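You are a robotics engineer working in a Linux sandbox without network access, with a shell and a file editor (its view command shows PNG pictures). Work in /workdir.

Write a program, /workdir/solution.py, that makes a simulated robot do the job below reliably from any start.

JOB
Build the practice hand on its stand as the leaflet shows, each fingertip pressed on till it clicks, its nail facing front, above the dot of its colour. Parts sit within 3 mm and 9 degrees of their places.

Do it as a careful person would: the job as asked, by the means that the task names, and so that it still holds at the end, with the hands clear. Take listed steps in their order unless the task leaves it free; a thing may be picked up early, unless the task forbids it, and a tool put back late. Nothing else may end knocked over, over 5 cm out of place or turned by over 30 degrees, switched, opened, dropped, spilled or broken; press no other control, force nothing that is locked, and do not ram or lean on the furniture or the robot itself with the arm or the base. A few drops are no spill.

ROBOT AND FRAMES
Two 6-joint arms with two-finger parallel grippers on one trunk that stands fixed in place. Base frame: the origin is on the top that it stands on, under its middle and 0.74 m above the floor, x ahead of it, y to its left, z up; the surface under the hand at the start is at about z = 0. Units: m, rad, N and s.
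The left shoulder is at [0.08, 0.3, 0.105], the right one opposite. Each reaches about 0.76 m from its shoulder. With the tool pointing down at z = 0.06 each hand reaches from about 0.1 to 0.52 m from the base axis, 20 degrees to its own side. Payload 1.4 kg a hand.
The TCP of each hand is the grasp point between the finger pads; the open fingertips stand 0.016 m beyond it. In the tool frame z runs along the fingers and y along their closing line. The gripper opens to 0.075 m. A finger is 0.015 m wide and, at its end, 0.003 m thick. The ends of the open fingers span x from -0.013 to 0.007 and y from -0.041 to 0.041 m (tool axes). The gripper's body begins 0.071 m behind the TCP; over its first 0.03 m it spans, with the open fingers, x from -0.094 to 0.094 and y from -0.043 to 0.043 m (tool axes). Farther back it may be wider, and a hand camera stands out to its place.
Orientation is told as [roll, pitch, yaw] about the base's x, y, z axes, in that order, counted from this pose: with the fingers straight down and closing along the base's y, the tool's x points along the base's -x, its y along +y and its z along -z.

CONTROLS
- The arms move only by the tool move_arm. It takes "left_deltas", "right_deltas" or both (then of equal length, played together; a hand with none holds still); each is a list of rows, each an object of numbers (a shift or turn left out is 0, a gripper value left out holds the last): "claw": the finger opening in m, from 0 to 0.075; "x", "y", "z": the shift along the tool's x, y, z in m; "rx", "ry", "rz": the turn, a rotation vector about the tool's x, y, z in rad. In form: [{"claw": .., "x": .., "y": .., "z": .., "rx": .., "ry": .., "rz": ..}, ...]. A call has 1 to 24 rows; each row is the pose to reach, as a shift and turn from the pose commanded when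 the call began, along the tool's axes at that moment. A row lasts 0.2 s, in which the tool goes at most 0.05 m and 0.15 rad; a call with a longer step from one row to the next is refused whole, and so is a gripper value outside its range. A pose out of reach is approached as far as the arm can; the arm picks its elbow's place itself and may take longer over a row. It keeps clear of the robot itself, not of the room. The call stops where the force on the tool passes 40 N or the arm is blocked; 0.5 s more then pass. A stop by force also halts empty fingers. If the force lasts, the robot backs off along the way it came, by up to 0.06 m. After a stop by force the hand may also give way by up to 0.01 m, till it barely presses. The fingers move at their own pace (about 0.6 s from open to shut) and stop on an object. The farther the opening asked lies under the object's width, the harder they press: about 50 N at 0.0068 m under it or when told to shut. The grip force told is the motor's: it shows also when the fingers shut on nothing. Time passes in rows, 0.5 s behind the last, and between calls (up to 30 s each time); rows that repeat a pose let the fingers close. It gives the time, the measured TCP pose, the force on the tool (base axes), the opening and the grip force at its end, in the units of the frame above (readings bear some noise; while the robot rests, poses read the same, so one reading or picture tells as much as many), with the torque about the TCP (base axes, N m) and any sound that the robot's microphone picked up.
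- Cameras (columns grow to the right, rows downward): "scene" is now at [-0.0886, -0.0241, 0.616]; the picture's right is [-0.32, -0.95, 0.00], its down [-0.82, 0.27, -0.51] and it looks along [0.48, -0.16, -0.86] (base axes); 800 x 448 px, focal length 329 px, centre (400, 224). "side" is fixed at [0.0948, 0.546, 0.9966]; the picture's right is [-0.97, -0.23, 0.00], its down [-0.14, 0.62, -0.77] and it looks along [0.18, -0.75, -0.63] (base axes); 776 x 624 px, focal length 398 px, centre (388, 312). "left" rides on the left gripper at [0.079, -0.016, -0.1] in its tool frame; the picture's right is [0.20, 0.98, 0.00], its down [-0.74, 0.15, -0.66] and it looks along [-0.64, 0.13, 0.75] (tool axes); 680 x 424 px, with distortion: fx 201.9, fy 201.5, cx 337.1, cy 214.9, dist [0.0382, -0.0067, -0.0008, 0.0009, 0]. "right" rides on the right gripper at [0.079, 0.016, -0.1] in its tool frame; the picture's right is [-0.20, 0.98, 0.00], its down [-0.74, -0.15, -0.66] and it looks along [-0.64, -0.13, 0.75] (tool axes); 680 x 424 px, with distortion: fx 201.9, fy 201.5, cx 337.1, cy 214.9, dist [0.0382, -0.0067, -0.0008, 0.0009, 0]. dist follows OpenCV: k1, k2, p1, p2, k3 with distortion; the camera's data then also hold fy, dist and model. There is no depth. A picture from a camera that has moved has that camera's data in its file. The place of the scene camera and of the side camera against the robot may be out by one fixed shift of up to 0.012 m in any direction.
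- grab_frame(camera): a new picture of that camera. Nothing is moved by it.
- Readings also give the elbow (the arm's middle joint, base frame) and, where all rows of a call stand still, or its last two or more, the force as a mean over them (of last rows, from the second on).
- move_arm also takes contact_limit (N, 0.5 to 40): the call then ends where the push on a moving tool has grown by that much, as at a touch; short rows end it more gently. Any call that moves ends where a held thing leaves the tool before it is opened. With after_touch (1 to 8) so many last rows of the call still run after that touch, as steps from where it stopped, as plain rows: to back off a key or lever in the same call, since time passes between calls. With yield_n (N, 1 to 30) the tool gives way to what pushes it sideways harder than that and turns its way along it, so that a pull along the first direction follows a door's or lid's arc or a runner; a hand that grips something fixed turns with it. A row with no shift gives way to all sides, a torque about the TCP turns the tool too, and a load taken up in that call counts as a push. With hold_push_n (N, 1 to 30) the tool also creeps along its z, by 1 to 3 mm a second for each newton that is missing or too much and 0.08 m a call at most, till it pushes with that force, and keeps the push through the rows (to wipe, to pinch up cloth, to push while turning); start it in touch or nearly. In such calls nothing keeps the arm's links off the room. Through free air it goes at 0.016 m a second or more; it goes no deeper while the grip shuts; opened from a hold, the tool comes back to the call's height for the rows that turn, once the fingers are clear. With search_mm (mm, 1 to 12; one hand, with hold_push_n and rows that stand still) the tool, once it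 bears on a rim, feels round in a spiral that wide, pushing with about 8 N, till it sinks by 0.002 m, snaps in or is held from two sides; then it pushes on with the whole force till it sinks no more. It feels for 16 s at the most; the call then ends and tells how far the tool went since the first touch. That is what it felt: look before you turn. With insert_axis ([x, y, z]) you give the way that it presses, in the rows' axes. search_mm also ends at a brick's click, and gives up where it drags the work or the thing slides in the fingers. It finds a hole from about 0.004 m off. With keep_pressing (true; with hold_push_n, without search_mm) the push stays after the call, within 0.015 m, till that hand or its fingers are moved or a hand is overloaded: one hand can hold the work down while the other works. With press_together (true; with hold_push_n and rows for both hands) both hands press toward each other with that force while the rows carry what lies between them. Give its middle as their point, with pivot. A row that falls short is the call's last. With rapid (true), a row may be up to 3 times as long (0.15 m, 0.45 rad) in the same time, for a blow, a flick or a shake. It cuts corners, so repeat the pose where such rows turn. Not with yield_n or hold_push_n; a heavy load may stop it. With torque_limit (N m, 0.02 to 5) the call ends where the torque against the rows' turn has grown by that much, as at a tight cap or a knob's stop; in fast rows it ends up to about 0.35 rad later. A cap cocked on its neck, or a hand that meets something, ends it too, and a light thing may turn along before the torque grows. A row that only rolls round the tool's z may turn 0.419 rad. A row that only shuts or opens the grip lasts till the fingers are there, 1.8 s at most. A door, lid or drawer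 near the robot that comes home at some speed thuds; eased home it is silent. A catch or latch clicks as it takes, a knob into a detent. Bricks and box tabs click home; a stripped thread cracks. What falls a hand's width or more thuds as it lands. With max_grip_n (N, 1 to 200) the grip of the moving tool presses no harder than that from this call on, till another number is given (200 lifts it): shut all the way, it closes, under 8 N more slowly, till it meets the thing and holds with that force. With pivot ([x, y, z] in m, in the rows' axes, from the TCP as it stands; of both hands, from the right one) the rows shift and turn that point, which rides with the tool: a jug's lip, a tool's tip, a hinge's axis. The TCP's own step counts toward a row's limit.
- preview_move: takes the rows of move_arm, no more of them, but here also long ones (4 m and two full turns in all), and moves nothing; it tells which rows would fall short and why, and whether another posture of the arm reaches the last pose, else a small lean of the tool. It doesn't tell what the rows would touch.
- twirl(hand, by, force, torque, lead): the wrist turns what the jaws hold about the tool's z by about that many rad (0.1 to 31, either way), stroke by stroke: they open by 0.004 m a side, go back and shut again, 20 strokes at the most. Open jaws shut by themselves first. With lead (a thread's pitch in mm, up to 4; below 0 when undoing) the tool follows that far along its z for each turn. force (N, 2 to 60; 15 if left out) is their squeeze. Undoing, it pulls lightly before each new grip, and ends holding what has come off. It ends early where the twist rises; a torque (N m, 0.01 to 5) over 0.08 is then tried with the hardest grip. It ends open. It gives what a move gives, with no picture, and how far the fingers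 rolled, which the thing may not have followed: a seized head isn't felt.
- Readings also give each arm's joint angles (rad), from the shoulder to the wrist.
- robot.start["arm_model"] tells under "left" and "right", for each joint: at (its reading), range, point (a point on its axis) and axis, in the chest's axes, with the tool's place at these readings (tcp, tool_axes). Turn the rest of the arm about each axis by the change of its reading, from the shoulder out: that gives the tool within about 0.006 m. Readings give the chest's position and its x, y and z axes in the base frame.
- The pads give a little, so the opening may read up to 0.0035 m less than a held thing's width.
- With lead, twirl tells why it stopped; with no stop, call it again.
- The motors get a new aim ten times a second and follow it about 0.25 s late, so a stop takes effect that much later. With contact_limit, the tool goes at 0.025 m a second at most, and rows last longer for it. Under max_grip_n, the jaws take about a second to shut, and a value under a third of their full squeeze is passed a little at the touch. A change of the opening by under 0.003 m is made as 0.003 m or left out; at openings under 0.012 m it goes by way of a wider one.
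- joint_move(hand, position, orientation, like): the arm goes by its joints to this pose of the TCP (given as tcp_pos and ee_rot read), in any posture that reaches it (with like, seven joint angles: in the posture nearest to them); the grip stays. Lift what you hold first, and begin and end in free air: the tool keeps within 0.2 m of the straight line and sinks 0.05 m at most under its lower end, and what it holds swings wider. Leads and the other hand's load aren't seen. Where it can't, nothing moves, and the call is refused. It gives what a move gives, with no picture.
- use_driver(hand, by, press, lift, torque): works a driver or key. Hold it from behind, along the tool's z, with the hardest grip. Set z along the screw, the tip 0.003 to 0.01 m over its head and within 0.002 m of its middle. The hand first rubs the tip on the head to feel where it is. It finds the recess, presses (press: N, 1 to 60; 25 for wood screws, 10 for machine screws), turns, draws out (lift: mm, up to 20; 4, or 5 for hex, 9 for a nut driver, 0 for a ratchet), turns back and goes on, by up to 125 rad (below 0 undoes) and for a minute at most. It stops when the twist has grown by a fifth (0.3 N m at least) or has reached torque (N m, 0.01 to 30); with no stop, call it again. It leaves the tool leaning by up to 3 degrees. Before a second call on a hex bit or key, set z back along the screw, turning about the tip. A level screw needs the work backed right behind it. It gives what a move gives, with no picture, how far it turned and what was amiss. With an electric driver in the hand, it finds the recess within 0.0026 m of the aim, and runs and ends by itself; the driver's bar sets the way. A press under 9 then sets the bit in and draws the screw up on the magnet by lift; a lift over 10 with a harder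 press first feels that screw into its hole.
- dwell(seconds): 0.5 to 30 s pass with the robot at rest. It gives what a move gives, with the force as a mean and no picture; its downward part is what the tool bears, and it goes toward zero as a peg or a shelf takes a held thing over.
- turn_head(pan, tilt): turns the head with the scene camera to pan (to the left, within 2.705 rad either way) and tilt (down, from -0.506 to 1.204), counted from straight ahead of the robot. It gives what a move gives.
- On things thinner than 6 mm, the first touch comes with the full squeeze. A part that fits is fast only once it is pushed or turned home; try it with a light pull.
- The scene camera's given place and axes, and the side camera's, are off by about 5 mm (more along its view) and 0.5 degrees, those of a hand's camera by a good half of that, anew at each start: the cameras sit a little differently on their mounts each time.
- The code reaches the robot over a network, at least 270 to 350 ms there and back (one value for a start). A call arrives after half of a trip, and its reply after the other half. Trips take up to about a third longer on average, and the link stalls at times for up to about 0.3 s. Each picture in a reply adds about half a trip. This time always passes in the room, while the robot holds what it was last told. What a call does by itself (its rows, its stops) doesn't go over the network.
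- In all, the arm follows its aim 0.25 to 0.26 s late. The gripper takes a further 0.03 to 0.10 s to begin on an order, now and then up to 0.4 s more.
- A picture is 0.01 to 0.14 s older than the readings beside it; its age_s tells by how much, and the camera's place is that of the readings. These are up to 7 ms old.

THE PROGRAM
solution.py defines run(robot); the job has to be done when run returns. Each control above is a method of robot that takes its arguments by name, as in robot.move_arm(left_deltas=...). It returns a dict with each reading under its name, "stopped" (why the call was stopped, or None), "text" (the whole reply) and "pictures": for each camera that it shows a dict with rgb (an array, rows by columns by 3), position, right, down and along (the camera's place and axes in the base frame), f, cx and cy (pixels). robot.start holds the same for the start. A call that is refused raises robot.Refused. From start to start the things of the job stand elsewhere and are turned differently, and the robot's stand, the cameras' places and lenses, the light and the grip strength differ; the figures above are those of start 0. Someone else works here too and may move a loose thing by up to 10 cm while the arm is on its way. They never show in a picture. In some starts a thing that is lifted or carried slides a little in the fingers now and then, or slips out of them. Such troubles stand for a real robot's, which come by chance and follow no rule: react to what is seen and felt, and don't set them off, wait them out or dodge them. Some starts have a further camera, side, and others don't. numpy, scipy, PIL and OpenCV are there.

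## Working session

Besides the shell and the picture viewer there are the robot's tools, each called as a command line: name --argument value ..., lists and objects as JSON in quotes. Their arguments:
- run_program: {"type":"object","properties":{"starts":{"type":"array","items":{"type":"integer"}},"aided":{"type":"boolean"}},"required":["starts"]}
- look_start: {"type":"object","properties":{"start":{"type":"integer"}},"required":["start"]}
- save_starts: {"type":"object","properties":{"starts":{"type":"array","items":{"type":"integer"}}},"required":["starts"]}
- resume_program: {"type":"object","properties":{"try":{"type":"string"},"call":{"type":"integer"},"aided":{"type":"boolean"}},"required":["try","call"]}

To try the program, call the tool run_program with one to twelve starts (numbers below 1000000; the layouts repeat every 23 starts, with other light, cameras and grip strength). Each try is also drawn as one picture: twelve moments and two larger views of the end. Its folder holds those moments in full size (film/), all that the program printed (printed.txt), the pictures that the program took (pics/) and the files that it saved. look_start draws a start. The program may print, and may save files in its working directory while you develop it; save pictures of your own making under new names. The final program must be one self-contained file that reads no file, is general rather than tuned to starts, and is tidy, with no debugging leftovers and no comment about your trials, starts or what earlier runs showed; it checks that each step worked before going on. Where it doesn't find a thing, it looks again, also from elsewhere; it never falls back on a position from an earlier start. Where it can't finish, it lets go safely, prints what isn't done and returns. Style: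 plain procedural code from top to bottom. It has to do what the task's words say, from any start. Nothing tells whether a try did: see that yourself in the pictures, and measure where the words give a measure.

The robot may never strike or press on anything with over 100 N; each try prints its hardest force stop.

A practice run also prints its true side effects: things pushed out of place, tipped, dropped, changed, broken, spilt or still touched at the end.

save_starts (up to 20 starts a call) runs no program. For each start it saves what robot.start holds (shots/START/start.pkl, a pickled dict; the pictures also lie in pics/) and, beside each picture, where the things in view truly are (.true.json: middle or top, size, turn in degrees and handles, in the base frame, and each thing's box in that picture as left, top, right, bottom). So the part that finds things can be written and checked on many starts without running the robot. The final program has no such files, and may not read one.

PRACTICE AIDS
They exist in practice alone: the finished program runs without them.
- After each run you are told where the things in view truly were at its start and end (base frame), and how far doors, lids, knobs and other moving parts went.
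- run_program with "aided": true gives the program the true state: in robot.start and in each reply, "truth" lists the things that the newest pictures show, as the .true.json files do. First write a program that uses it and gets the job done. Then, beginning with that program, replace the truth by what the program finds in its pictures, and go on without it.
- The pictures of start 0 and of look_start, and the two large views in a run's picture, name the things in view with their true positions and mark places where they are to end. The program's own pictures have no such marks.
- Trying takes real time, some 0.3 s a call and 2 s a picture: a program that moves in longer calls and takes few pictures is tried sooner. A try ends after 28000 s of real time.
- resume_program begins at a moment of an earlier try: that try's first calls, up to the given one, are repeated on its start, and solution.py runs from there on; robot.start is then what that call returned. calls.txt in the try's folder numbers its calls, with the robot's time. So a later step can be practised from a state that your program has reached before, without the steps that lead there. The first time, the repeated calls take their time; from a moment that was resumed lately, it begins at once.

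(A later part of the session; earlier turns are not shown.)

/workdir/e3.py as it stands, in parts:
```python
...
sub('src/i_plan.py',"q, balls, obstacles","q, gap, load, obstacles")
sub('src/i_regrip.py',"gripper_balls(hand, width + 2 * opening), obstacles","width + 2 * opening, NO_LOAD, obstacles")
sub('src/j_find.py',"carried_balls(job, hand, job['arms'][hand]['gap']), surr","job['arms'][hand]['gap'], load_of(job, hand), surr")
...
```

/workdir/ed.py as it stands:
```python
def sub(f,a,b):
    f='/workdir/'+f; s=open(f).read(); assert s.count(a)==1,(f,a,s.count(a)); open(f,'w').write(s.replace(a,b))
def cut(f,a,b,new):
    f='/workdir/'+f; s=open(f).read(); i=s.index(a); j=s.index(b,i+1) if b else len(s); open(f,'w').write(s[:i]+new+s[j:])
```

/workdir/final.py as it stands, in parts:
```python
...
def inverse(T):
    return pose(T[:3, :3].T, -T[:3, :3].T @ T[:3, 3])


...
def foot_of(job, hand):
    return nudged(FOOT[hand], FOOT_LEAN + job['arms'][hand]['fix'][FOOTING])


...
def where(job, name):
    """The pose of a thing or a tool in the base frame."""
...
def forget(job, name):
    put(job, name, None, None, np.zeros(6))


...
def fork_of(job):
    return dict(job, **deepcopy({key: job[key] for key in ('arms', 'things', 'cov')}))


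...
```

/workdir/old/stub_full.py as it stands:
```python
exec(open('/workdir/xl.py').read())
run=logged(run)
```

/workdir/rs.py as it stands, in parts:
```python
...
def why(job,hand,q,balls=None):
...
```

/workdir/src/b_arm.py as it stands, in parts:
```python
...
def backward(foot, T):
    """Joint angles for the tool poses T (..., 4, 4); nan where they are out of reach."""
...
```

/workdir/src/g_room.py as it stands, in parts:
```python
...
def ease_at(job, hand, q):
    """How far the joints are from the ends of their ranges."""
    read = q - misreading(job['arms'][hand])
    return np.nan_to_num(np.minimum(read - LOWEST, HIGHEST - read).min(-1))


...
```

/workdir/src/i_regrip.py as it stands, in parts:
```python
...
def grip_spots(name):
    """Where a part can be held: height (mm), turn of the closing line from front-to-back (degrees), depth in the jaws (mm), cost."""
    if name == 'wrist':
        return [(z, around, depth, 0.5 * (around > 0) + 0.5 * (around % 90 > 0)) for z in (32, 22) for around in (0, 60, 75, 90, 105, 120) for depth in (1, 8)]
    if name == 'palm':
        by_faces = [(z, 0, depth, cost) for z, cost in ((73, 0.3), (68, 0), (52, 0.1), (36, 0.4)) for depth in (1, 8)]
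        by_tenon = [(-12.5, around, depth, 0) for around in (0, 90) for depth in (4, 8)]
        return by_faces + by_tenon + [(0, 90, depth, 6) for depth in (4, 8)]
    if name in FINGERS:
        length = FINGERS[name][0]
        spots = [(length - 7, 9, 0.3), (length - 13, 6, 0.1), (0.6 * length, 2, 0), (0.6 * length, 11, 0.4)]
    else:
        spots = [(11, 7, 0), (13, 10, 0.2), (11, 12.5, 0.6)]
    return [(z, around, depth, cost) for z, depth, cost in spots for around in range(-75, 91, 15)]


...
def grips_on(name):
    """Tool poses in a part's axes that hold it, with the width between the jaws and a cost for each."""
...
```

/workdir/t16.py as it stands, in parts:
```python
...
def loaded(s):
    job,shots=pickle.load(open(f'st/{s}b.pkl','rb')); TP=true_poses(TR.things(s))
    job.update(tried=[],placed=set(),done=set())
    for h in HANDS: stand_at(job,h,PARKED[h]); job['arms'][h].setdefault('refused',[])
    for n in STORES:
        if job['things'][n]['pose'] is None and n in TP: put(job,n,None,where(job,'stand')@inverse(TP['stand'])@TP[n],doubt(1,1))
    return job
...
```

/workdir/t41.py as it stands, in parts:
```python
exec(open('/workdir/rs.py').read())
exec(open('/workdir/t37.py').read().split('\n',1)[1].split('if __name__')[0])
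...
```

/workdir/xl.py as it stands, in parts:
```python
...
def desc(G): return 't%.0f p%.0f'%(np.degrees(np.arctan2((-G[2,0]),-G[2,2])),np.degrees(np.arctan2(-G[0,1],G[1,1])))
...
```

```bash
cd /workdir && export OMP_NUM_THREADS=1 OPENBLAS_NUM_THREADS=1 && cat > t42.py <<'E'
exec(open('/workdir/rs.py').read())
job=loaded(20); put(job,'wrist',*SEATS['wrist'],IN_SOCKET)
grip_spots=lambda n:[(0,a,d,6) for a in (60,70,80,90,100,110,120) for d in (4,8)]
g=grips_on('palm'); T=where(job,'palm'); h='right'; foot=foot_of(job,h)
job2=fork_of(job); forget(job2,'palm')
for G,w in zip(g['tool'],g['width']):
    q=backward(foot,T@G)
    if np.isfinite(q).all():
        job2['arms'][h]['gap']=w+.006
        print(desc(G),(inverse(G)[:3,3]*1e3).round(1),w,'ease %.2f'%ease_at(job,h,q),why(job2,h,q))
print(len(g['cost']),sorted({desc(G) for G in g['tool'] if 'p90' in desc(G) or 'p-90' in desc(G)}))
E
python3 t42.py
```

```text
t-120 p-120 [5.5 0.  4. ] 0.0525 ease -0.72 (np.float64(-1000.0), array([-0.5 ,  2.05,  0.7 , -2.27, -0.04, -2.1 ]), {'robot': 105.6, 'leaflet/grip': 19.5, 'leaflet/link': -61.3, 'stand/link': 29.4, 'palm holder/grip': -9.4, 'clutter/grip': -197.0, 'clutter/link': -250.6})
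t-110 p-120 [5.5 0.  4. ] 0.0525 ease -0.79 (np.float64(-1000.0), array([-0.56,  1.94,  0.95, -2.34, -0.22, -2.05]), {'robot': 95.5, 'leaflet/grip': 16.8, 'leaflet/link': -71.2, 'palm holder/grip': -9.2, 'clutter/grip': -193.8, 'clutter/link': -245.7})
t-100 p-120 [ 5.5 -0.   4. ] 0.0525 ease -0.82 (np.float64(-1000.0), array([-0.63,  1.86,  1.13, -2.37, -0.42, -2.02]), {'robot': 93.4, 'leaflet/grip': 0.1, 'leaflet/link': -78.0, 'palm holder/grip': -9.4, 'clutter/grip': -185.2, 'clutter/link': -236.0})
t-90 p-120 [ 5.5 -0.   4. ] 0.0525 ease -0.83 (np.float64(-1000.0), array([-0.69,  1.78,  1.27, -2.38, -0.62, -2.  ]), {'robot': 97.2, 'leaflet/grip': -22.4, 'leaflet/link': -86.1, 'palm holder/grip': -8.2, 'clutter/grip': -171.4, 'clutter/link': -221.8})
t-80 p-120 [ 5.5 -0.   4. ] 0.0525 ease -0.81 (np.float64(-1000.0), array([-0.76,  1.7 ,  1.39, -2.36, -0.82, -2.  ]), {'robot': 106.2, 'leaflet/grip': -45.5, 'leaflet/link': -93.0, 'palm holder/grip': -5.9, 'clutter/grip': -152.9, 'clutter/link': -203.1})
t-70 p-120 [ 5.5 -0.   4. ] 0.0525 ease -0.76 (np.float64(-1000.0), array([-0.82,  1.6 ,  1.5 , -2.31, -1.02, -2.02]), {'robot': 120.4, 'leaflet/grip': -68.5, 'leaflet/link': -96.6, 'palm holder/grip': -3.7, 'clutter/grip': -130.3, 'clutter/link': -179.6})
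t-60 p-120 [5.5 0.  4. ] 0.0525 ease -0.63 (np.float64(-1000.0), array([-0.86,  1.49,  1.62, -2.18, -1.2 , -2.12]), {'robot': 141.1, 'leaflet/grip': -66.8, 'leaflet/link': -94.1, 'palm holder/grip': -2.7, 'clutter/grip': -111.7, 'clutter/link': -149.3})
t-55 p-120 [5.5 0.  4. ] 0.0525 ease -0.50 (np.float64(-1000.0), array([-0.88,  1.41,  1.69, -2.05, -1.29, -2.24]), {'robot': 156.3, 'leaflet/grip': -61.0, 'leaflet/link': -103.6, 'palm holder/grip': -2.5, 'clutter/grip': -106.6, 'clutter/link': -128.9})
t-50 p-120 [5.5 0.  4. ] 0.0525 ease -0.34 (np.float64(-1000.0), array([-0.9 ,  1.3 ,  1.78, -1.81, -1.37, -2.46]), {'robot': 179.6, 'leaflet/grip': -58.9, 'leaflet/link': -98.0, 'palm holder/grip': -2.4, 'clutter/grip': -100.8, 'clutter/link': -100.0})
t-120 p-120 [5.5 0.  8. ] 0.0525 ease -0.72 (np.float64(-1000.0), array([-0.5 ,  2.06,  0.68, -2.27, -0.04, -2.09]), {'robot': 105.6, 'leaflet/grip': 19.6, 'leaflet/link': -60.2, 'palm holder/grip': -9.1, 'clutter/grip': -200.6, 'clutter/link': -254.2})
t-110 p-120 [5.5 0.  8. ] 0.0525 ease -0.79 (np.float64(-1000.0), array([-0.56,  1.96,  0.94, -2.34, -0.23, -2.05]), {'robot': 94.6, 'leaflet/grip': 16.8, 'leaflet/link': -73.4, 'palm holder/grip': -9.3, 'clutter/grip': -197.2, 'clutter/link': -249.0})
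t-100 p-120 [ 5.5 -0.   8. ] 0.0525 ease -0.82 (np.float64(-1000.0), array([-0.63,  1.87,  1.12, -2.38, -0.42, -2.01]), {'robot': 92.2, 'leaflet/grip': 3.1, 'leaflet/link': -80.4, 'palm holder/grip': -7.9, 'clutter/grip': -188.2, 'clutter/link': -239.1})
t-90 p-120 [ 5.5 -0.   8. ] 0.0525 ease -0.84 (np.float64(-1000.0), array([-0.7 ,  1.79,  1.27, -2.39, -0.62, -1.99]), {'robot': 95.8, 'leaflet/grip': -19.8, 'leaflet/link': -88.8, 'palm holder/grip': -6.2, 'clutter/grip': -174.0, 'clutter/link': -224.5})
t-80 p-120 [5.5 0.  8. ] 0.0525 ease -0.82 (np.float64(-1000.0), array([-0.77,  1.71,  1.39, -2.37, -0.82, -1.99]), {'robot': 104.7, 'leaflet/grip': -43.4, 'leaflet/link': -96.1, 'palm holder/grip': -3.8, 'clutter/grip': -155.0, 'clutter/link': -205.5})
t-70 p-120 [5.5 0.  8. ] 0.0525 ease -0.77 (np.float64(-1000.0), array([-0.82,  1.61,  1.5 , -2.32, -1.02, -2.01]), {'robot': 118.8, 'leaflet/grip': -67.0, 'leaflet/link': -99.9, 'palm holder/grip': -1.9, 'clutter/grip': -131.8, 'clutter/link': -181.6})
t-60 p-120 [ 5.5 -0.   8. ] 0.0525 ease -0.65 (np.float64(-1000.0), array([-0.87,  1.49,  1.61, -2.2 , -1.21, -2.11]), {'robot': 139.3, 'leaflet/grip': -68.5, 'leaflet/link': -97.5, 'palm holder/grip': -0.9, 'clutter/grip': -112.7, 'clutter/link': -151.0})
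t-55 p-120 [5.5 0.  8. ] 0.0525 ease -0.52 (np.float64(-1000.0), array([-0.89,  1.42,  1.68, -2.07, -1.3 , -2.22]), {'robot': 154.4, 'leaflet/grip': -62.7, 'leaflet/link': -105.7, 'palm holder/grip': -0.6, 'clutter/grip': -107.2, 'clutter/link': -130.6})
t-50 p-120 [ 5.5 -0.   8. ] 0.0525 ease -0.33 (np.float64(-1000.0), array([-0.91,  1.31,  1.78, -1.82, -1.38, -2.45]), {'robot': 177.9, 'leaflet/grip': -60.2, 'leaflet/link': -96.8, 'palm holder/grip': -0.7, 'clutter/grip': -101.1, 'clutter/link': -101.2})
t-100 p-110 [5.5 0.  4. ] 0.054 ease -0.75 (np.float64(-1000.0), array([-0.65,  2.06,  0.67, -2.3 , -0.49, -1.89]), {'robot': 104.9, 'leaflet/grip': 5.1, 'leaflet/link': -78.0, 'palm holder/grip': -7.1, 'clutter/grip': -194.9, 'clutter/link': -251.5})
t-90 p-110 [ 5.5 -0.   4. ] 0.054 ease -0.81 (np.float64(-1000.0), array([-0.71,  1.96,  0.85, -2.36, -0.69, -1.85]), {'robot': 98.9, 'leaflet/grip': -18.0, 'leaflet/link': -102.1, 'palm holder/grip': -5.2, 'clutter/grip': -181.8, 'clutter/link': -239.6})
t-80 p-110 [5.5 0.  4. ] 0.054 ease -0.84 (np.float64(-1000.0), array([-0.77,  1.87,  0.99, -2.39, -0.88, -1.82]), {'robot': 99.9, 'leaflet/grip': -42.0, 'leaflet/link': -119.7, 'palm holder/grip': -3.4, 'clutter/grip': -163.6, 'clutter/link': -223.4})
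t-70 p-110 [5.5 0.  4. ] 0.054 ease -0.85 (np.float64(-1000.0), array([-0.83,  1.78,  1.09, -2.41, -1.08, -1.79]), {'robot': 105.6, 'leaflet/grip': -63.4, 'leaflet/link': -123.5, 'palm holder/grip': -2.9, 'clutter/grip': -140.9, 'clutter/link': -203.3})
t-60 p-110 [ 5.5 -0.   4. ] 0.054 ease -0.85 (np.float64(-1000.0), array([-0.87,  1.69,  1.18, -2.4 , -1.27, -1.78]), {'robot': 114.9, 'leaflet/grip': -56.0, 'leaflet/link': -124.1, 'palm holder/grip': -1.9, 'clutter/grip': -116.2, 'clutter/link': -179.5})
t-55 p-110 [5.5 0.  4. ] 0.054 ease -0.83 (np.float64(-1000.0), array([-0.89,  1.64,  1.22, -2.38, -1.36, -1.79]), {'robot': 120.9, 'leaflet/grip': -52.1, 'leaflet/link': -122.7, 'palm holder/grip': -2.4, 'clutter/grip': -109.8, 'clutter/link': -166.2})
t-50 p-110 [ 5.5 -0.   4. ] 0.054 ease -0.78 (np.float64(-1000.0), array([-0.9 ,  1.58,  1.28, -2.33, -1.45, -1.84]), {'robot': 129.1, 'leaflet/grip': -48.0, 'leaflet/link': -118.8, 'palm holder/grip': -2.2, 'clutter/grip': -102.6, 'clutter/link': -150.8})
t-100 p-110 [ 5.5 -0.   8. ] 0.054 ease -0.74 (np.float64(-1000.0), array([-0.65,  2.08,  0.65, -2.3 , -0.5 , -1.88]), {'robot': 105.2, 'leaflet/grip': 8.4, 'leaflet/link': -74.1, 'palm holder/grip': -5.6, 'clutter/grip': -198.2, 'clutter/link': -254.8})
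t-90 p-110 [ 5.5 -0.   8. ] 0.054 ease -0.81 (np.float64(-1000.0), array([-0.72,  1.97,  0.84, -2.36, -0.69, -1.84]), {'robot': 98.4, 'leaflet/grip': -15.2, 'leaflet/link': -99.0, 'palm holder/grip': -2.7, 'clutter/grip': -184.6, 'clutter/link': -242.5})
t-80 p-110 [ 5.5 -0.   8. ] 0.054 ease -0.85 (np.float64(-1000.0), array([-0.78,  1.88,  0.97, -2.4 , -0.89, -1.81]), {'robot': 99.0, 'leaflet/grip': -39.6, 'leaflet/link': -121.5, 'palm holder/grip': -1.3, 'clutter/grip': -165.9, 'clutter/link': -225.9})
t-70 p-110 [ 5.5 -0.   8. ] 0.054 ease -0.86 (np.float64(-1000.0), array([-0.84,  1.79,  1.08, -2.42, -1.08, -1.78]), {'robot': 104.4, 'leaflet/grip': -64.3, 'leaflet/link': -126.9, 'palm holder/grip': -0.6, 'clutter/grip': -142.7, 'clutter/link': -205.4})
t-60 p-110 [5.5 0.  8. ] 0.054 ease -0.87 (np.float64(-1000.0), array([-0.88,  1.7 ,  1.16, -2.42, -1.27, -1.76]), {'robot': 113.2, 'leaflet/grip': -57.2, 'leaflet/link': -127.9, 'palm holder/grip': -0.0, 'clutter/grip': -117.3, 'clutter/link': -181.4})
t-55 p-110 [5.5 0.  8. ] 0.054 ease -0.86 (np.float64(-1000.0), array([-0.9 ,  1.66,  1.2 , -2.41, -1.37, -1.75]), {'robot': 118.7, 'leaflet/grip': -53.2, 'leaflet/link': -126.8, 'palm holder/grip': 0.8, 'clutter/grip': -110.6, 'clutter/link': -168.2})
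t-50 p-110 [5.5 0.  8. ] 0.054 ease -0.83 (np.float64(-1000.0), array([-0.91,  1.6 ,  1.24, -2.38, -1.46, -1.77]), {'robot': 125.4, 'leaflet/grip': -49.1, 'leaflet/link': -124.0, 'palm holder/grip': 1.6, 'clutter/grip': -103.0, 'clutter/link': -153.6})
t-55 p90 [ 5.5 -0.   4. ] 0.055 ease -0.13 (np.float64(-1000.0), array([-0.43,  1.23,  0.37,  1.59,  0.12, -1.3 ]), {'robot': 154.9, 'leaflet/grip': 14.7, 'leaflet/link': 17.6, 'palm holder/grip': -3.4, 'clutter/grip': 4.9})
t-90 p100 [5.5 0.  4. ] 0.055 ease 0.07 (np.float64(-18.9), array([-0.27,  1.25,  0.61,  1.45,  0.73, -1.15]), {'robot': 141.9, 'leaflet/grip': 23.0, 'palm holder/grip': -18.9, 'clutter/grip': -12.6})
t-80 p100 [ 5.5 -0.   4. ] 0.055 ease 0.22 (np.float64(-9.5), array([-0.3 ,  1.1 ,  0.8 ,  1.3 ,  0.57, -1.24]), {'robot': 170.2, 'leaflet/grip': 24.1, 'palm holder/grip': -9.5, 'clutter/grip': -2.5})
t-70 p100 [5.5 0.  4. ] 0.055 ease 0.31 (np.float64(-7.1), array([-0.34,  1.  ,  0.92,  1.21,  0.41, -1.31]), {'robot': 187.5, 'leaflet/grip': 25.5, 'palm holder/grip': -7.1, 'clutter/grip': -1.6})
t-60 p100 [ 5.5 -0.   4. ] 0.055 ease 0.37 (np.float64(-4.9), array([-0.39,  0.92,  0.99,  1.15,  0.24, -1.38]), {'robot': 191.6, 'leaflet/grip': 24.9, 'palm holder/grip': -4.9, 'clutter/grip': -0.2})
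t-55 p100 [5.5 0.  4. ] 0.055 ease 0.39 (np.float64(-3.6), array([-0.42,  0.89,  1.02,  1.13,  0.15, -1.41]), {'robot': 192.9, 'leaflet/grip': 10.9, 'leaflet/link': 28.6, 'palm holder/grip': -3.6, 'clutter/grip': 0.6})
t-50 p100 [5.5 0.  4. ] 0.055 ease 0.40 (np.float64(-3.0), array([-0.45,  0.87,  1.04,  1.12,  0.06, -1.44]), {'robot': 193.9, 'leaflet/grip': -3.0, 'leaflet/link': 26.7, 'palm holder/grip': -2.2, 'clutter/grip': 1.6})
t-45 p100 [5.5 0.  4. ] 0.055 ease 0.41 (np.float64(-16.8), array([-0.48,  0.85,  1.06,  1.11, -0.03, -1.47]), {'robot': 194.5, 'leaflet/grip': -16.8, 'leaflet/link': 24.5, 'palm holder/grip': -1.0, 'clutter/grip': 2.0})
t-40 p100 [5.5 0.  4. ] 0.055 ease 0.41 (np.float64(-30.4), array([-0.51,  0.84,  1.07,  1.11, -0.12, -1.5 ]), {'robot': 194.7, 'leaflet/grip': -30.4, 'leaflet/link': 22.1, 'palm holder/grip': -1.5, 'clutter/grip': 2.2})
t-90 p100 [5.5 0.  8. ] 0.055 ease 0.05 (np.float64(-15.9), array([-0.26,  1.26,  0.58,  1.47,  0.73, -1.14]), {'robot': 139.6, 'leaflet/grip': 27.1, 'palm holder/grip': -15.9, 'clutter/grip': -9.6})
t-80 p100 [5.5 0.  8. ] 0.055 ease 0.20 (np.float64(-9.5), array([-0.3 ,  1.1 ,  0.79,  1.32,  0.57, -1.23]), {'robot': 168.2, 'leaflet/grip': 27.9, 'palm holder/grip': -9.5, 'clutter/grip': 0.8})
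t-70 p100 [5.5 0.  8. ] 0.055 ease 0.30 (np.float64(-6.1), array([-0.34,  1.  ,  0.91,  1.22,  0.41, -1.31]), {'robot': 186.4, 'leaflet/grip': 28.9, 'palm holder/grip': -6.1, 'clutter/grip': 2.1})
t-60 p100 [5.5 0.  8. ] 0.055 ease 0.36 (np.float64(-2.1), array([-0.39,  0.92,  0.99,  1.16,  0.24, -1.38]), {'robot': 190.7, 'leaflet/grip': 27.7, 'palm holder/grip': -2.1, 'clutter/grip': 3.6})
t-55 p100 [5.5 0.  8. ] 0.055 ease 0.37 (np.float64(-0.6), array([-0.42,  0.89,  1.01,  1.15,  0.15, -1.41]), {'robot': 192.1, 'leaflet/grip': 13.4, 'leaflet/link': 28.8, 'palm holder/grip': -0.6, 'clutter/grip': 4.6})
t-50 p100 [5.5 0.  8. ] 0.055 ease 0.39 (np.float64(-0.8), array([-0.45,  0.86,  1.03,  1.13,  0.06, -1.44]), {'robot': 193.1, 'leaflet/grip': -0.8, 'leaflet/link': 26.8, 'palm holder/grip': -0.4, 'clutter/grip': 5.5})
t-45 p100 [ 5.5 -0.   8. ] 0.055 ease 0.40 (np.float64(-15.0), array([-0.48,  0.85,  1.05,  1.12, -0.03, -1.47]), {'robot': 193.7, 'leaflet/grip': -15.0, 'leaflet/link': 24.6, 'palm holder/grip': -0.4, 'clutter/grip': 6.0})
t-110 p110 [ 5.5 -0.   4. ] 0.054 ease 0.19 (np.float64(-52.6), array([-0.22,  1.3 ,  0.76,  1.33,  1.11, -1.02]), {'robot': 120.8, 'leaflet/grip': 16.6, 'palm holder/grip': -28.9, 'palm holder/link': -22.9, 'clutter/grip': -52.6, 'clutter/link': -3.0})
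t-100 p110 [5.5 0.  4. ] 0.054 ease 0.43 (np.float64(-36.6), array([-0.23,  1.12,  1.01,  1.09,  0.96, -1.18]), {'robot': 155.6, 'leaflet/grip': 17.0, 'palm holder/grip': -21.6, 'palm holder/link': 19.8, 'clutter/grip': -36.6})
t-90 p110 [5.5 0.  4. ] 0.054 ease 0.56 (np.float64(-20.5), array([-0.25,  0.98,  1.15,  0.96,  0.79, -1.28]), {'robot': 185.8, 'leaflet/grip': 17.7, 'palm holder/grip': -20.5, 'clutter/grip': -19.5})
t-80 p110 [ 5.5 -0.   4. ] 0.054 ease 0.63 (np.float64(-9.6), array([-0.29,  0.88,  1.25,  0.88,  0.62, -1.36]), {'robot': 211.4, 'leaflet/grip': 19.0, 'palm holder/grip': -9.6, 'clutter/grip': -6.3})
t-70 p110 [5.5 0.  4. ] 0.054 ease 0.68 (np.float64(-9.5), array([-0.33,  0.8 ,  1.31,  0.84,  0.44, -1.43]), {'robot': 213.5, 'leaflet/grip': 20.9, 'palm holder/grip': -9.5, 'clutter/grip': -5.4})
t-60 p110 [5.5 0.  4. ] 0.054 ease 0.63 (np.float64(-5.8), array([-0.38,  0.74,  1.35,  0.83,  0.26, -1.5 ]), {'robot': 214.1, 'leaflet/grip': 19.0, 'palm holder/grip': -5.8, 'clutter/grip': -4.1})
t-55 p110 [5.5 0.  4. ] 0.054 ease 0.60 (np.float64(-3.6), array([-0.41,  0.72,  1.36,  0.83,  0.16, -1.53]), {'robot': 214.0, 'leaflet/grip': 5.6, 'palm holder/grip': -3.6, 'clutter/grip': -3.3})
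t-50 p110 [ 5.5 -0.   4. ] 0.054 ease 0.57 (np.float64(-7.7), array([-0.45,  0.7 ,  1.36,  0.83,  0.07, -1.56]), {'robot': 213.5, 'leaflet/grip': -7.7, 'palm holder/grip': -2.5, 'clutter/grip': -2.4})
t-110 p110 [ 5.5 -0.   8. ] 0.054 ease 0.16 (np.float64(-50.8), array([-0.21,  1.31,  0.73,  1.36,  1.11, -1.  ]), {'robot': 118.4, 'leaflet/grip': 20.9, 'palm holder/grip': -27.1, 'palm holder/link': -22.3, 'clutter/grip': -50.8, 'clutter/link': -2.3})
t-100 p110 [ 5.5 -0.   8. ] 0.054 ease 0.41 (np.float64(-34.3), array([-0.22,  1.12,  1.  ,  1.11,  0.96, -1.16]), {'robot': 153.7, 'leaflet/grip': 21.2, 'palm holder/grip': -21.1, 'palm holder/link': 21.3, 'clutter/grip': -34.3})
t-90 p110 [5.5 0.  8. ] 0.054 ease 0.54 (np.float64(-19.9), array([-0.25,  0.98,  1.15,  0.98,  0.79, -1.27]), {'robot': 184.2, 'leaflet/grip': 21.7, 'palm holder/grip': -19.9, 'clutter/grip': -16.7})
t-80 p110 [5.5 0.  8. ] 0.054 ease 0.62 (np.float64(-9.5), array([-0.28,  0.88,  1.24,  0.9 ,  0.62, -1.36]), {'robot': 210.8, 'leaflet/grip': 22.5, 'palm holder/grip': -9.5, 'clutter/grip': -3.0})
t-70 p110 [5.5 0.  8. ] 0.054 ease 0.67 (np.float64(-7.7), array([-0.33,  0.79,  1.31,  0.85,  0.44, -1.43]), {'robot': 213.0, 'leaflet/grip': 23.5, 'palm holder/grip': -7.7, 'clutter/grip': -1.9})
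t-60 p110 [5.5 0.  8. ] 0.054 ease 0.63 (np.float64(-2.6), array([-0.38,  0.73,  1.34,  0.84,  0.26, -1.49]), {'robot': 213.6, 'leaflet/grip': 21.7, 'palm holder/grip': -2.6, 'clutter/grip': -0.4})
t-55 p110 [ 5.5 -0.   8. ] 0.054 ease 0.60 (np.float64(-1.2), array([-0.41,  0.71,  1.35,  0.84,  0.16, -1.53]), {'robot': 213.5, 'leaflet/grip': 8.0, 'palm holder/grip': -1.2, 'clutter/grip': 0.5})
t-50 p110 [5.5 0.  8. ] 0.054 ease 0.57 (np.float64(-5.7), array([-0.45,  0.69,  1.36,  0.84,  0.07, -1.56]), {'robot': 213.0, 'leaflet/grip': -5.7, 'palm holder/grip': -0.6, 'clutter/grip': 1.4})
t-120 p120 [ 5.5 -0.   4. ] 0.0525 ease 0.20 (np.float64(-73.3), array([-0.21,  1.26,  1.  ,  1.02,  1.34, -1.05]), {'robot': 122.7, 'leaflet/grip': 12.2, 'palm holder/grip': -42.4, 'palm holder/link': -42.8, 'clutter/grip': -73.3, 'clutter/link': -30.7})
t-110 p120 [5.5 0.  4. ] 0.0525 ease 0.36 (np.float64(-58.6), array([-0.21,  1.07,  1.26,  0.72,  1.18, -1.27]), {'robot': 161.0, 'leaflet/grip': 12.4, 'palm holder/grip': -33.9, 'palm holder/link': -10.7, 'clutter/grip': -58.6, 'clutter/link': 9.2})
t-100 p120 [5.5 0.  4. ] 0.0525 ease 0.53 (np.float64(-43.1), array([-0.22,  0.94,  1.4 ,  0.59,  1.01, -1.38]), {'robot': 190.8, 'leaflet/grip': 13.1, 'palm holder/grip': -21.8, 'palm holder/link': 18.9, 'clutter/grip': -43.1})
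t-90 p120 [5.5 0.  4. ] 0.0525 ease 0.67 (np.float64(-27.0), array([-0.24,  0.83,  1.5 ,  0.53,  0.83, -1.45]), {'robot': 218.7, 'leaflet/grip': 14.7, 'palm holder/grip': -20.0, 'clutter/grip': -27.0})
t-80 p120 [ 5.5 -0.   4. ] 0.0525 ease 0.61 (np.float64(-17.2), array([-0.28,  0.73,  1.57,  0.5 ,  0.65, -1.51]), {'robot': 232.5, 'leaflet/grip': 16.5, 'palm holder/grip': -17.2, 'clutter/grip': -10.0})
t-70 p120 [5.5 0.  4. ] 0.0525 ease 0.56 (np.float64(-9.2), array([-0.33,  0.66,  1.61,  0.5 ,  0.45, -1.57]), {'robot': 231.1, 'leaflet/grip': 18.5, 'palm holder/grip': -9.2, 'clutter/grip': -8.6})
t-60 p120 [ 5.5 -0.   4. ] 0.0525 ease 0.50 (np.float64(-8.3), array([-0.38,  0.61,  1.62,  0.53,  0.26, -1.62]), {'robot': 229.2, 'leaflet/grip': 11.6, 'palm holder/grip': -8.3, 'clutter/grip': -7.5})
t-55 p120 [5.5 0.  4. ] 0.0525 ease 0.47 (np.float64(-6.8), array([-0.42,  0.59,  1.62,  0.55,  0.16, -1.65]), {'robot': 228.1, 'leaflet/grip': -0.9, 'palm holder/grip': -5.0, 'clutter/grip': -6.8})
t-50 p120 [5.5 0.  4. ] 0.0525 ease 0.44 (np.float64(-13.4), array([-0.45,  0.58,  1.61,  0.57,  0.06, -1.68]), {'robot': 227.0, 'leaflet/grip': -13.4, 'palm holder/grip': -2.8, 'clutter/grip': -6.0})
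t-120 p120 [ 5.5 -0.   8. ] 0.0525 ease 0.20 (np.float64(-72.4), array([-0.2 ,  1.27,  0.97,  1.07,  1.34, -1.01]), {'robot': 119.0, 'leaflet/grip': 15.9, 'palm holder/grip': -41.5, 'palm holder/link': -42.4, 'clutter/grip': -72.4, 'clutter/link': -32.4})
t-110 p120 [5.5 0.  8. ] 0.0525 ease 0.36 (np.float64(-57.1), array([-0.2 ,  1.07,  1.25,  0.75,  1.18, -1.25]), {'robot': 158.9, 'leaflet/grip': 16.4, 'palm holder/grip': -32.4, 'palm holder/link': -9.5, 'clutter/grip': -57.1, 'clutter/link': 10.5})
t-100 p120 [ 5.5 -0.   8. ] 0.0525 ease 0.53 (np.float64(-41.0), array([-0.21,  0.93,  1.4 ,  0.61,  1.01, -1.36]), {'robot': 189.3, 'leaflet/grip': 16.7, 'palm holder/grip': -21.5, 'palm holder/link': 20.8, 'clutter/grip': -41.0})
t-90 p120 [5.5 0.  8. ] 0.0525 ease 0.68 (np.float64(-24.4), array([-0.24,  0.82,  1.5 ,  0.54,  0.83, -1.44]), {'robot': 217.5, 'leaflet/grip': 17.2, 'palm holder/grip': -21.3, 'clutter/grip': -24.4})
t-80 p120 [5.5 0.  8. ] 0.0525 ease 0.62 (np.float64(-14.2), array([-0.27,  0.73,  1.57,  0.51,  0.65, -1.51]), {'robot': 232.1, 'leaflet/grip': 18.1, 'palm holder/grip': -14.2, 'clutter/grip': -7.0})
t-70 p120 [ 5.5 -0.   8. ] 0.0525 ease 0.56 (np.float64(-9.3), array([-0.32,  0.65,  1.61,  0.51,  0.46, -1.56]), {'robot': 230.7, 'leaflet/grip': 19.3, 'palm holder/grip': -9.3, 'clutter/grip': -5.3})
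t-60 p120 [ 5.5 -0.   8. ] 0.0525 ease 0.50 (np.float64(-4.8), array([-0.38,  0.6 ,  1.63,  0.54,  0.26, -1.62]), {'robot': 228.8, 'leaflet/grip': 14.0, 'palm holder/grip': -4.8, 'clutter/grip': -3.9})
t-55 p120 [ 5.5 -0.   8. ] 0.0525 ease 0.47 (np.float64(-3.1), array([-0.41,  0.58,  1.62,  0.56,  0.16, -1.65]), {'robot': 227.7, 'leaflet/grip': 1.2, 'palm holder/grip': -2.0, 'clutter/grip': -3.1})
t-50 p120 [ 5.5 -0.   8. ] 0.0525 ease 0.44 (np.float64(-11.6), array([-0.45,  0.57,  1.61,  0.58,  0.06, -1.68]), {'robot': 226.7, 'leaflet/grip': -11.6, 'palm holder/grip': -0.7, 'clutter/grip': -2.3})
236 ['t-100 p-90', 't-100 p90', 't-110 p-90', 't-110 p90', 't-120 p-90', 't-120 p90', 't-130 p-90', 't-130 p90', 't-55 p-90', 't-55 p90', 't-60 p-90', 't-60 p90', 't-70 p-90', 't-70 p90', 't-80 p-90', 't-80 p90', 't-90 p-90', 't-90 p90']
```

```bash
cd /workdir && export OMP_NUM_THREADS=1 OPENBLAS_NUM_THREADS=1 && python3 - <<'E'
from ed import *
sub('src/i_regrip.py',"[(0, 90, depth, 6) for depth in (4, 8)]","[(0, around, depth, 6) for around in (80, 85, 90, 95, 100) for depth in (9, 13)]")
E
cat > t42.py <<'E'
exec(open('/workdir/rs.py').read())
job=loaded(20); put(job,'wrist',*SEATS['wrist'],IN_SOCKET)
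g=grips_on('palm'); T=where(job,'palm'); h='right'; foot=foot_of(job,h)
job2=fork_of(job); forget(job2,'palm')
for G,w in zip(g['tool'],g['width']):
    q=backward(foot,T@G)
    if np.isfinite(q).all():
        job2['arms'][h]['gap']=w+.006; r=why(job2,h,q)
        if r[0]>-.5: print(desc(G),(inverse(G)[:3,3]*1e3).round(1),w,'ease %.2f'%ease_at(job,h,q),r[2])
E
python3 t42.py; python3 t16.py '[20]'
```

```text
t-50 p95 [5.5 0.  9. ] 0.055 ease 0.22 {'robot': 179.6, 'leaflet/grip': 1.7, 'leaflet/link': 23.3, 'palm holder/grip': 0.9, 'clutter/grip': 8.7}
t-60 p95 [ 5.5 -0.  13. ] 0.055 ease 0.14 {'robot': 173.1, 'leaflet/link': 26.7, 'palm holder/grip': 1.2, 'clutter/grip': 10.7}
t-55 p95 [ 5.5  0.  13. ] 0.055 ease 0.17 {'robot': 176.1, 'leaflet/grip': 18.7, 'leaflet/link': 25.2, 'palm holder/grip': 1.4, 'clutter/grip': 11.7}
t-50 p95 [ 5.5  0.  13. ] 0.055 ease 0.20 {'robot': 178.4, 'leaflet/grip': 3.9, 'leaflet/link': 23.4, 'palm holder/grip': 1.8, 'clutter/grip': 12.7}
t-50 p100 [5.5 0.  9. ] 0.055 ease 0.38 {'robot': 192.9, 'leaflet/grip': -0.3, 'leaflet/link': 26.8, 'palm holder/grip': -0.4, 'clutter/grip': 6.5}
t-55 p100 [ 5.5 -0.  13. ] 0.055 ease 0.36 {'robot': 191.0, 'leaflet/grip': 16.5, 'leaflet/link': 29.1, 'palm holder/grip': 0.8, 'clutter/grip': 9.5}
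t-50 p100 [ 5.5 -0.  13. ] 0.055 ease 0.37 {'robot': 192.0, 'leaflet/grip': 1.9, 'leaflet/link': 27.0, 'palm holder/grip': 2.8, 'clutter/grip': 10.5}
20 20s
   palm (loose 49): R t-50 p100 wlie > R t-80 p90 wlie > L t70 p180 SEAT 20.9 5s
   red tip: R t40 p-90 SEAT 3.3 1s
```

```bash
cd /workdir && cp old/stub_full.py solution.py
```

```text
(no output)
```

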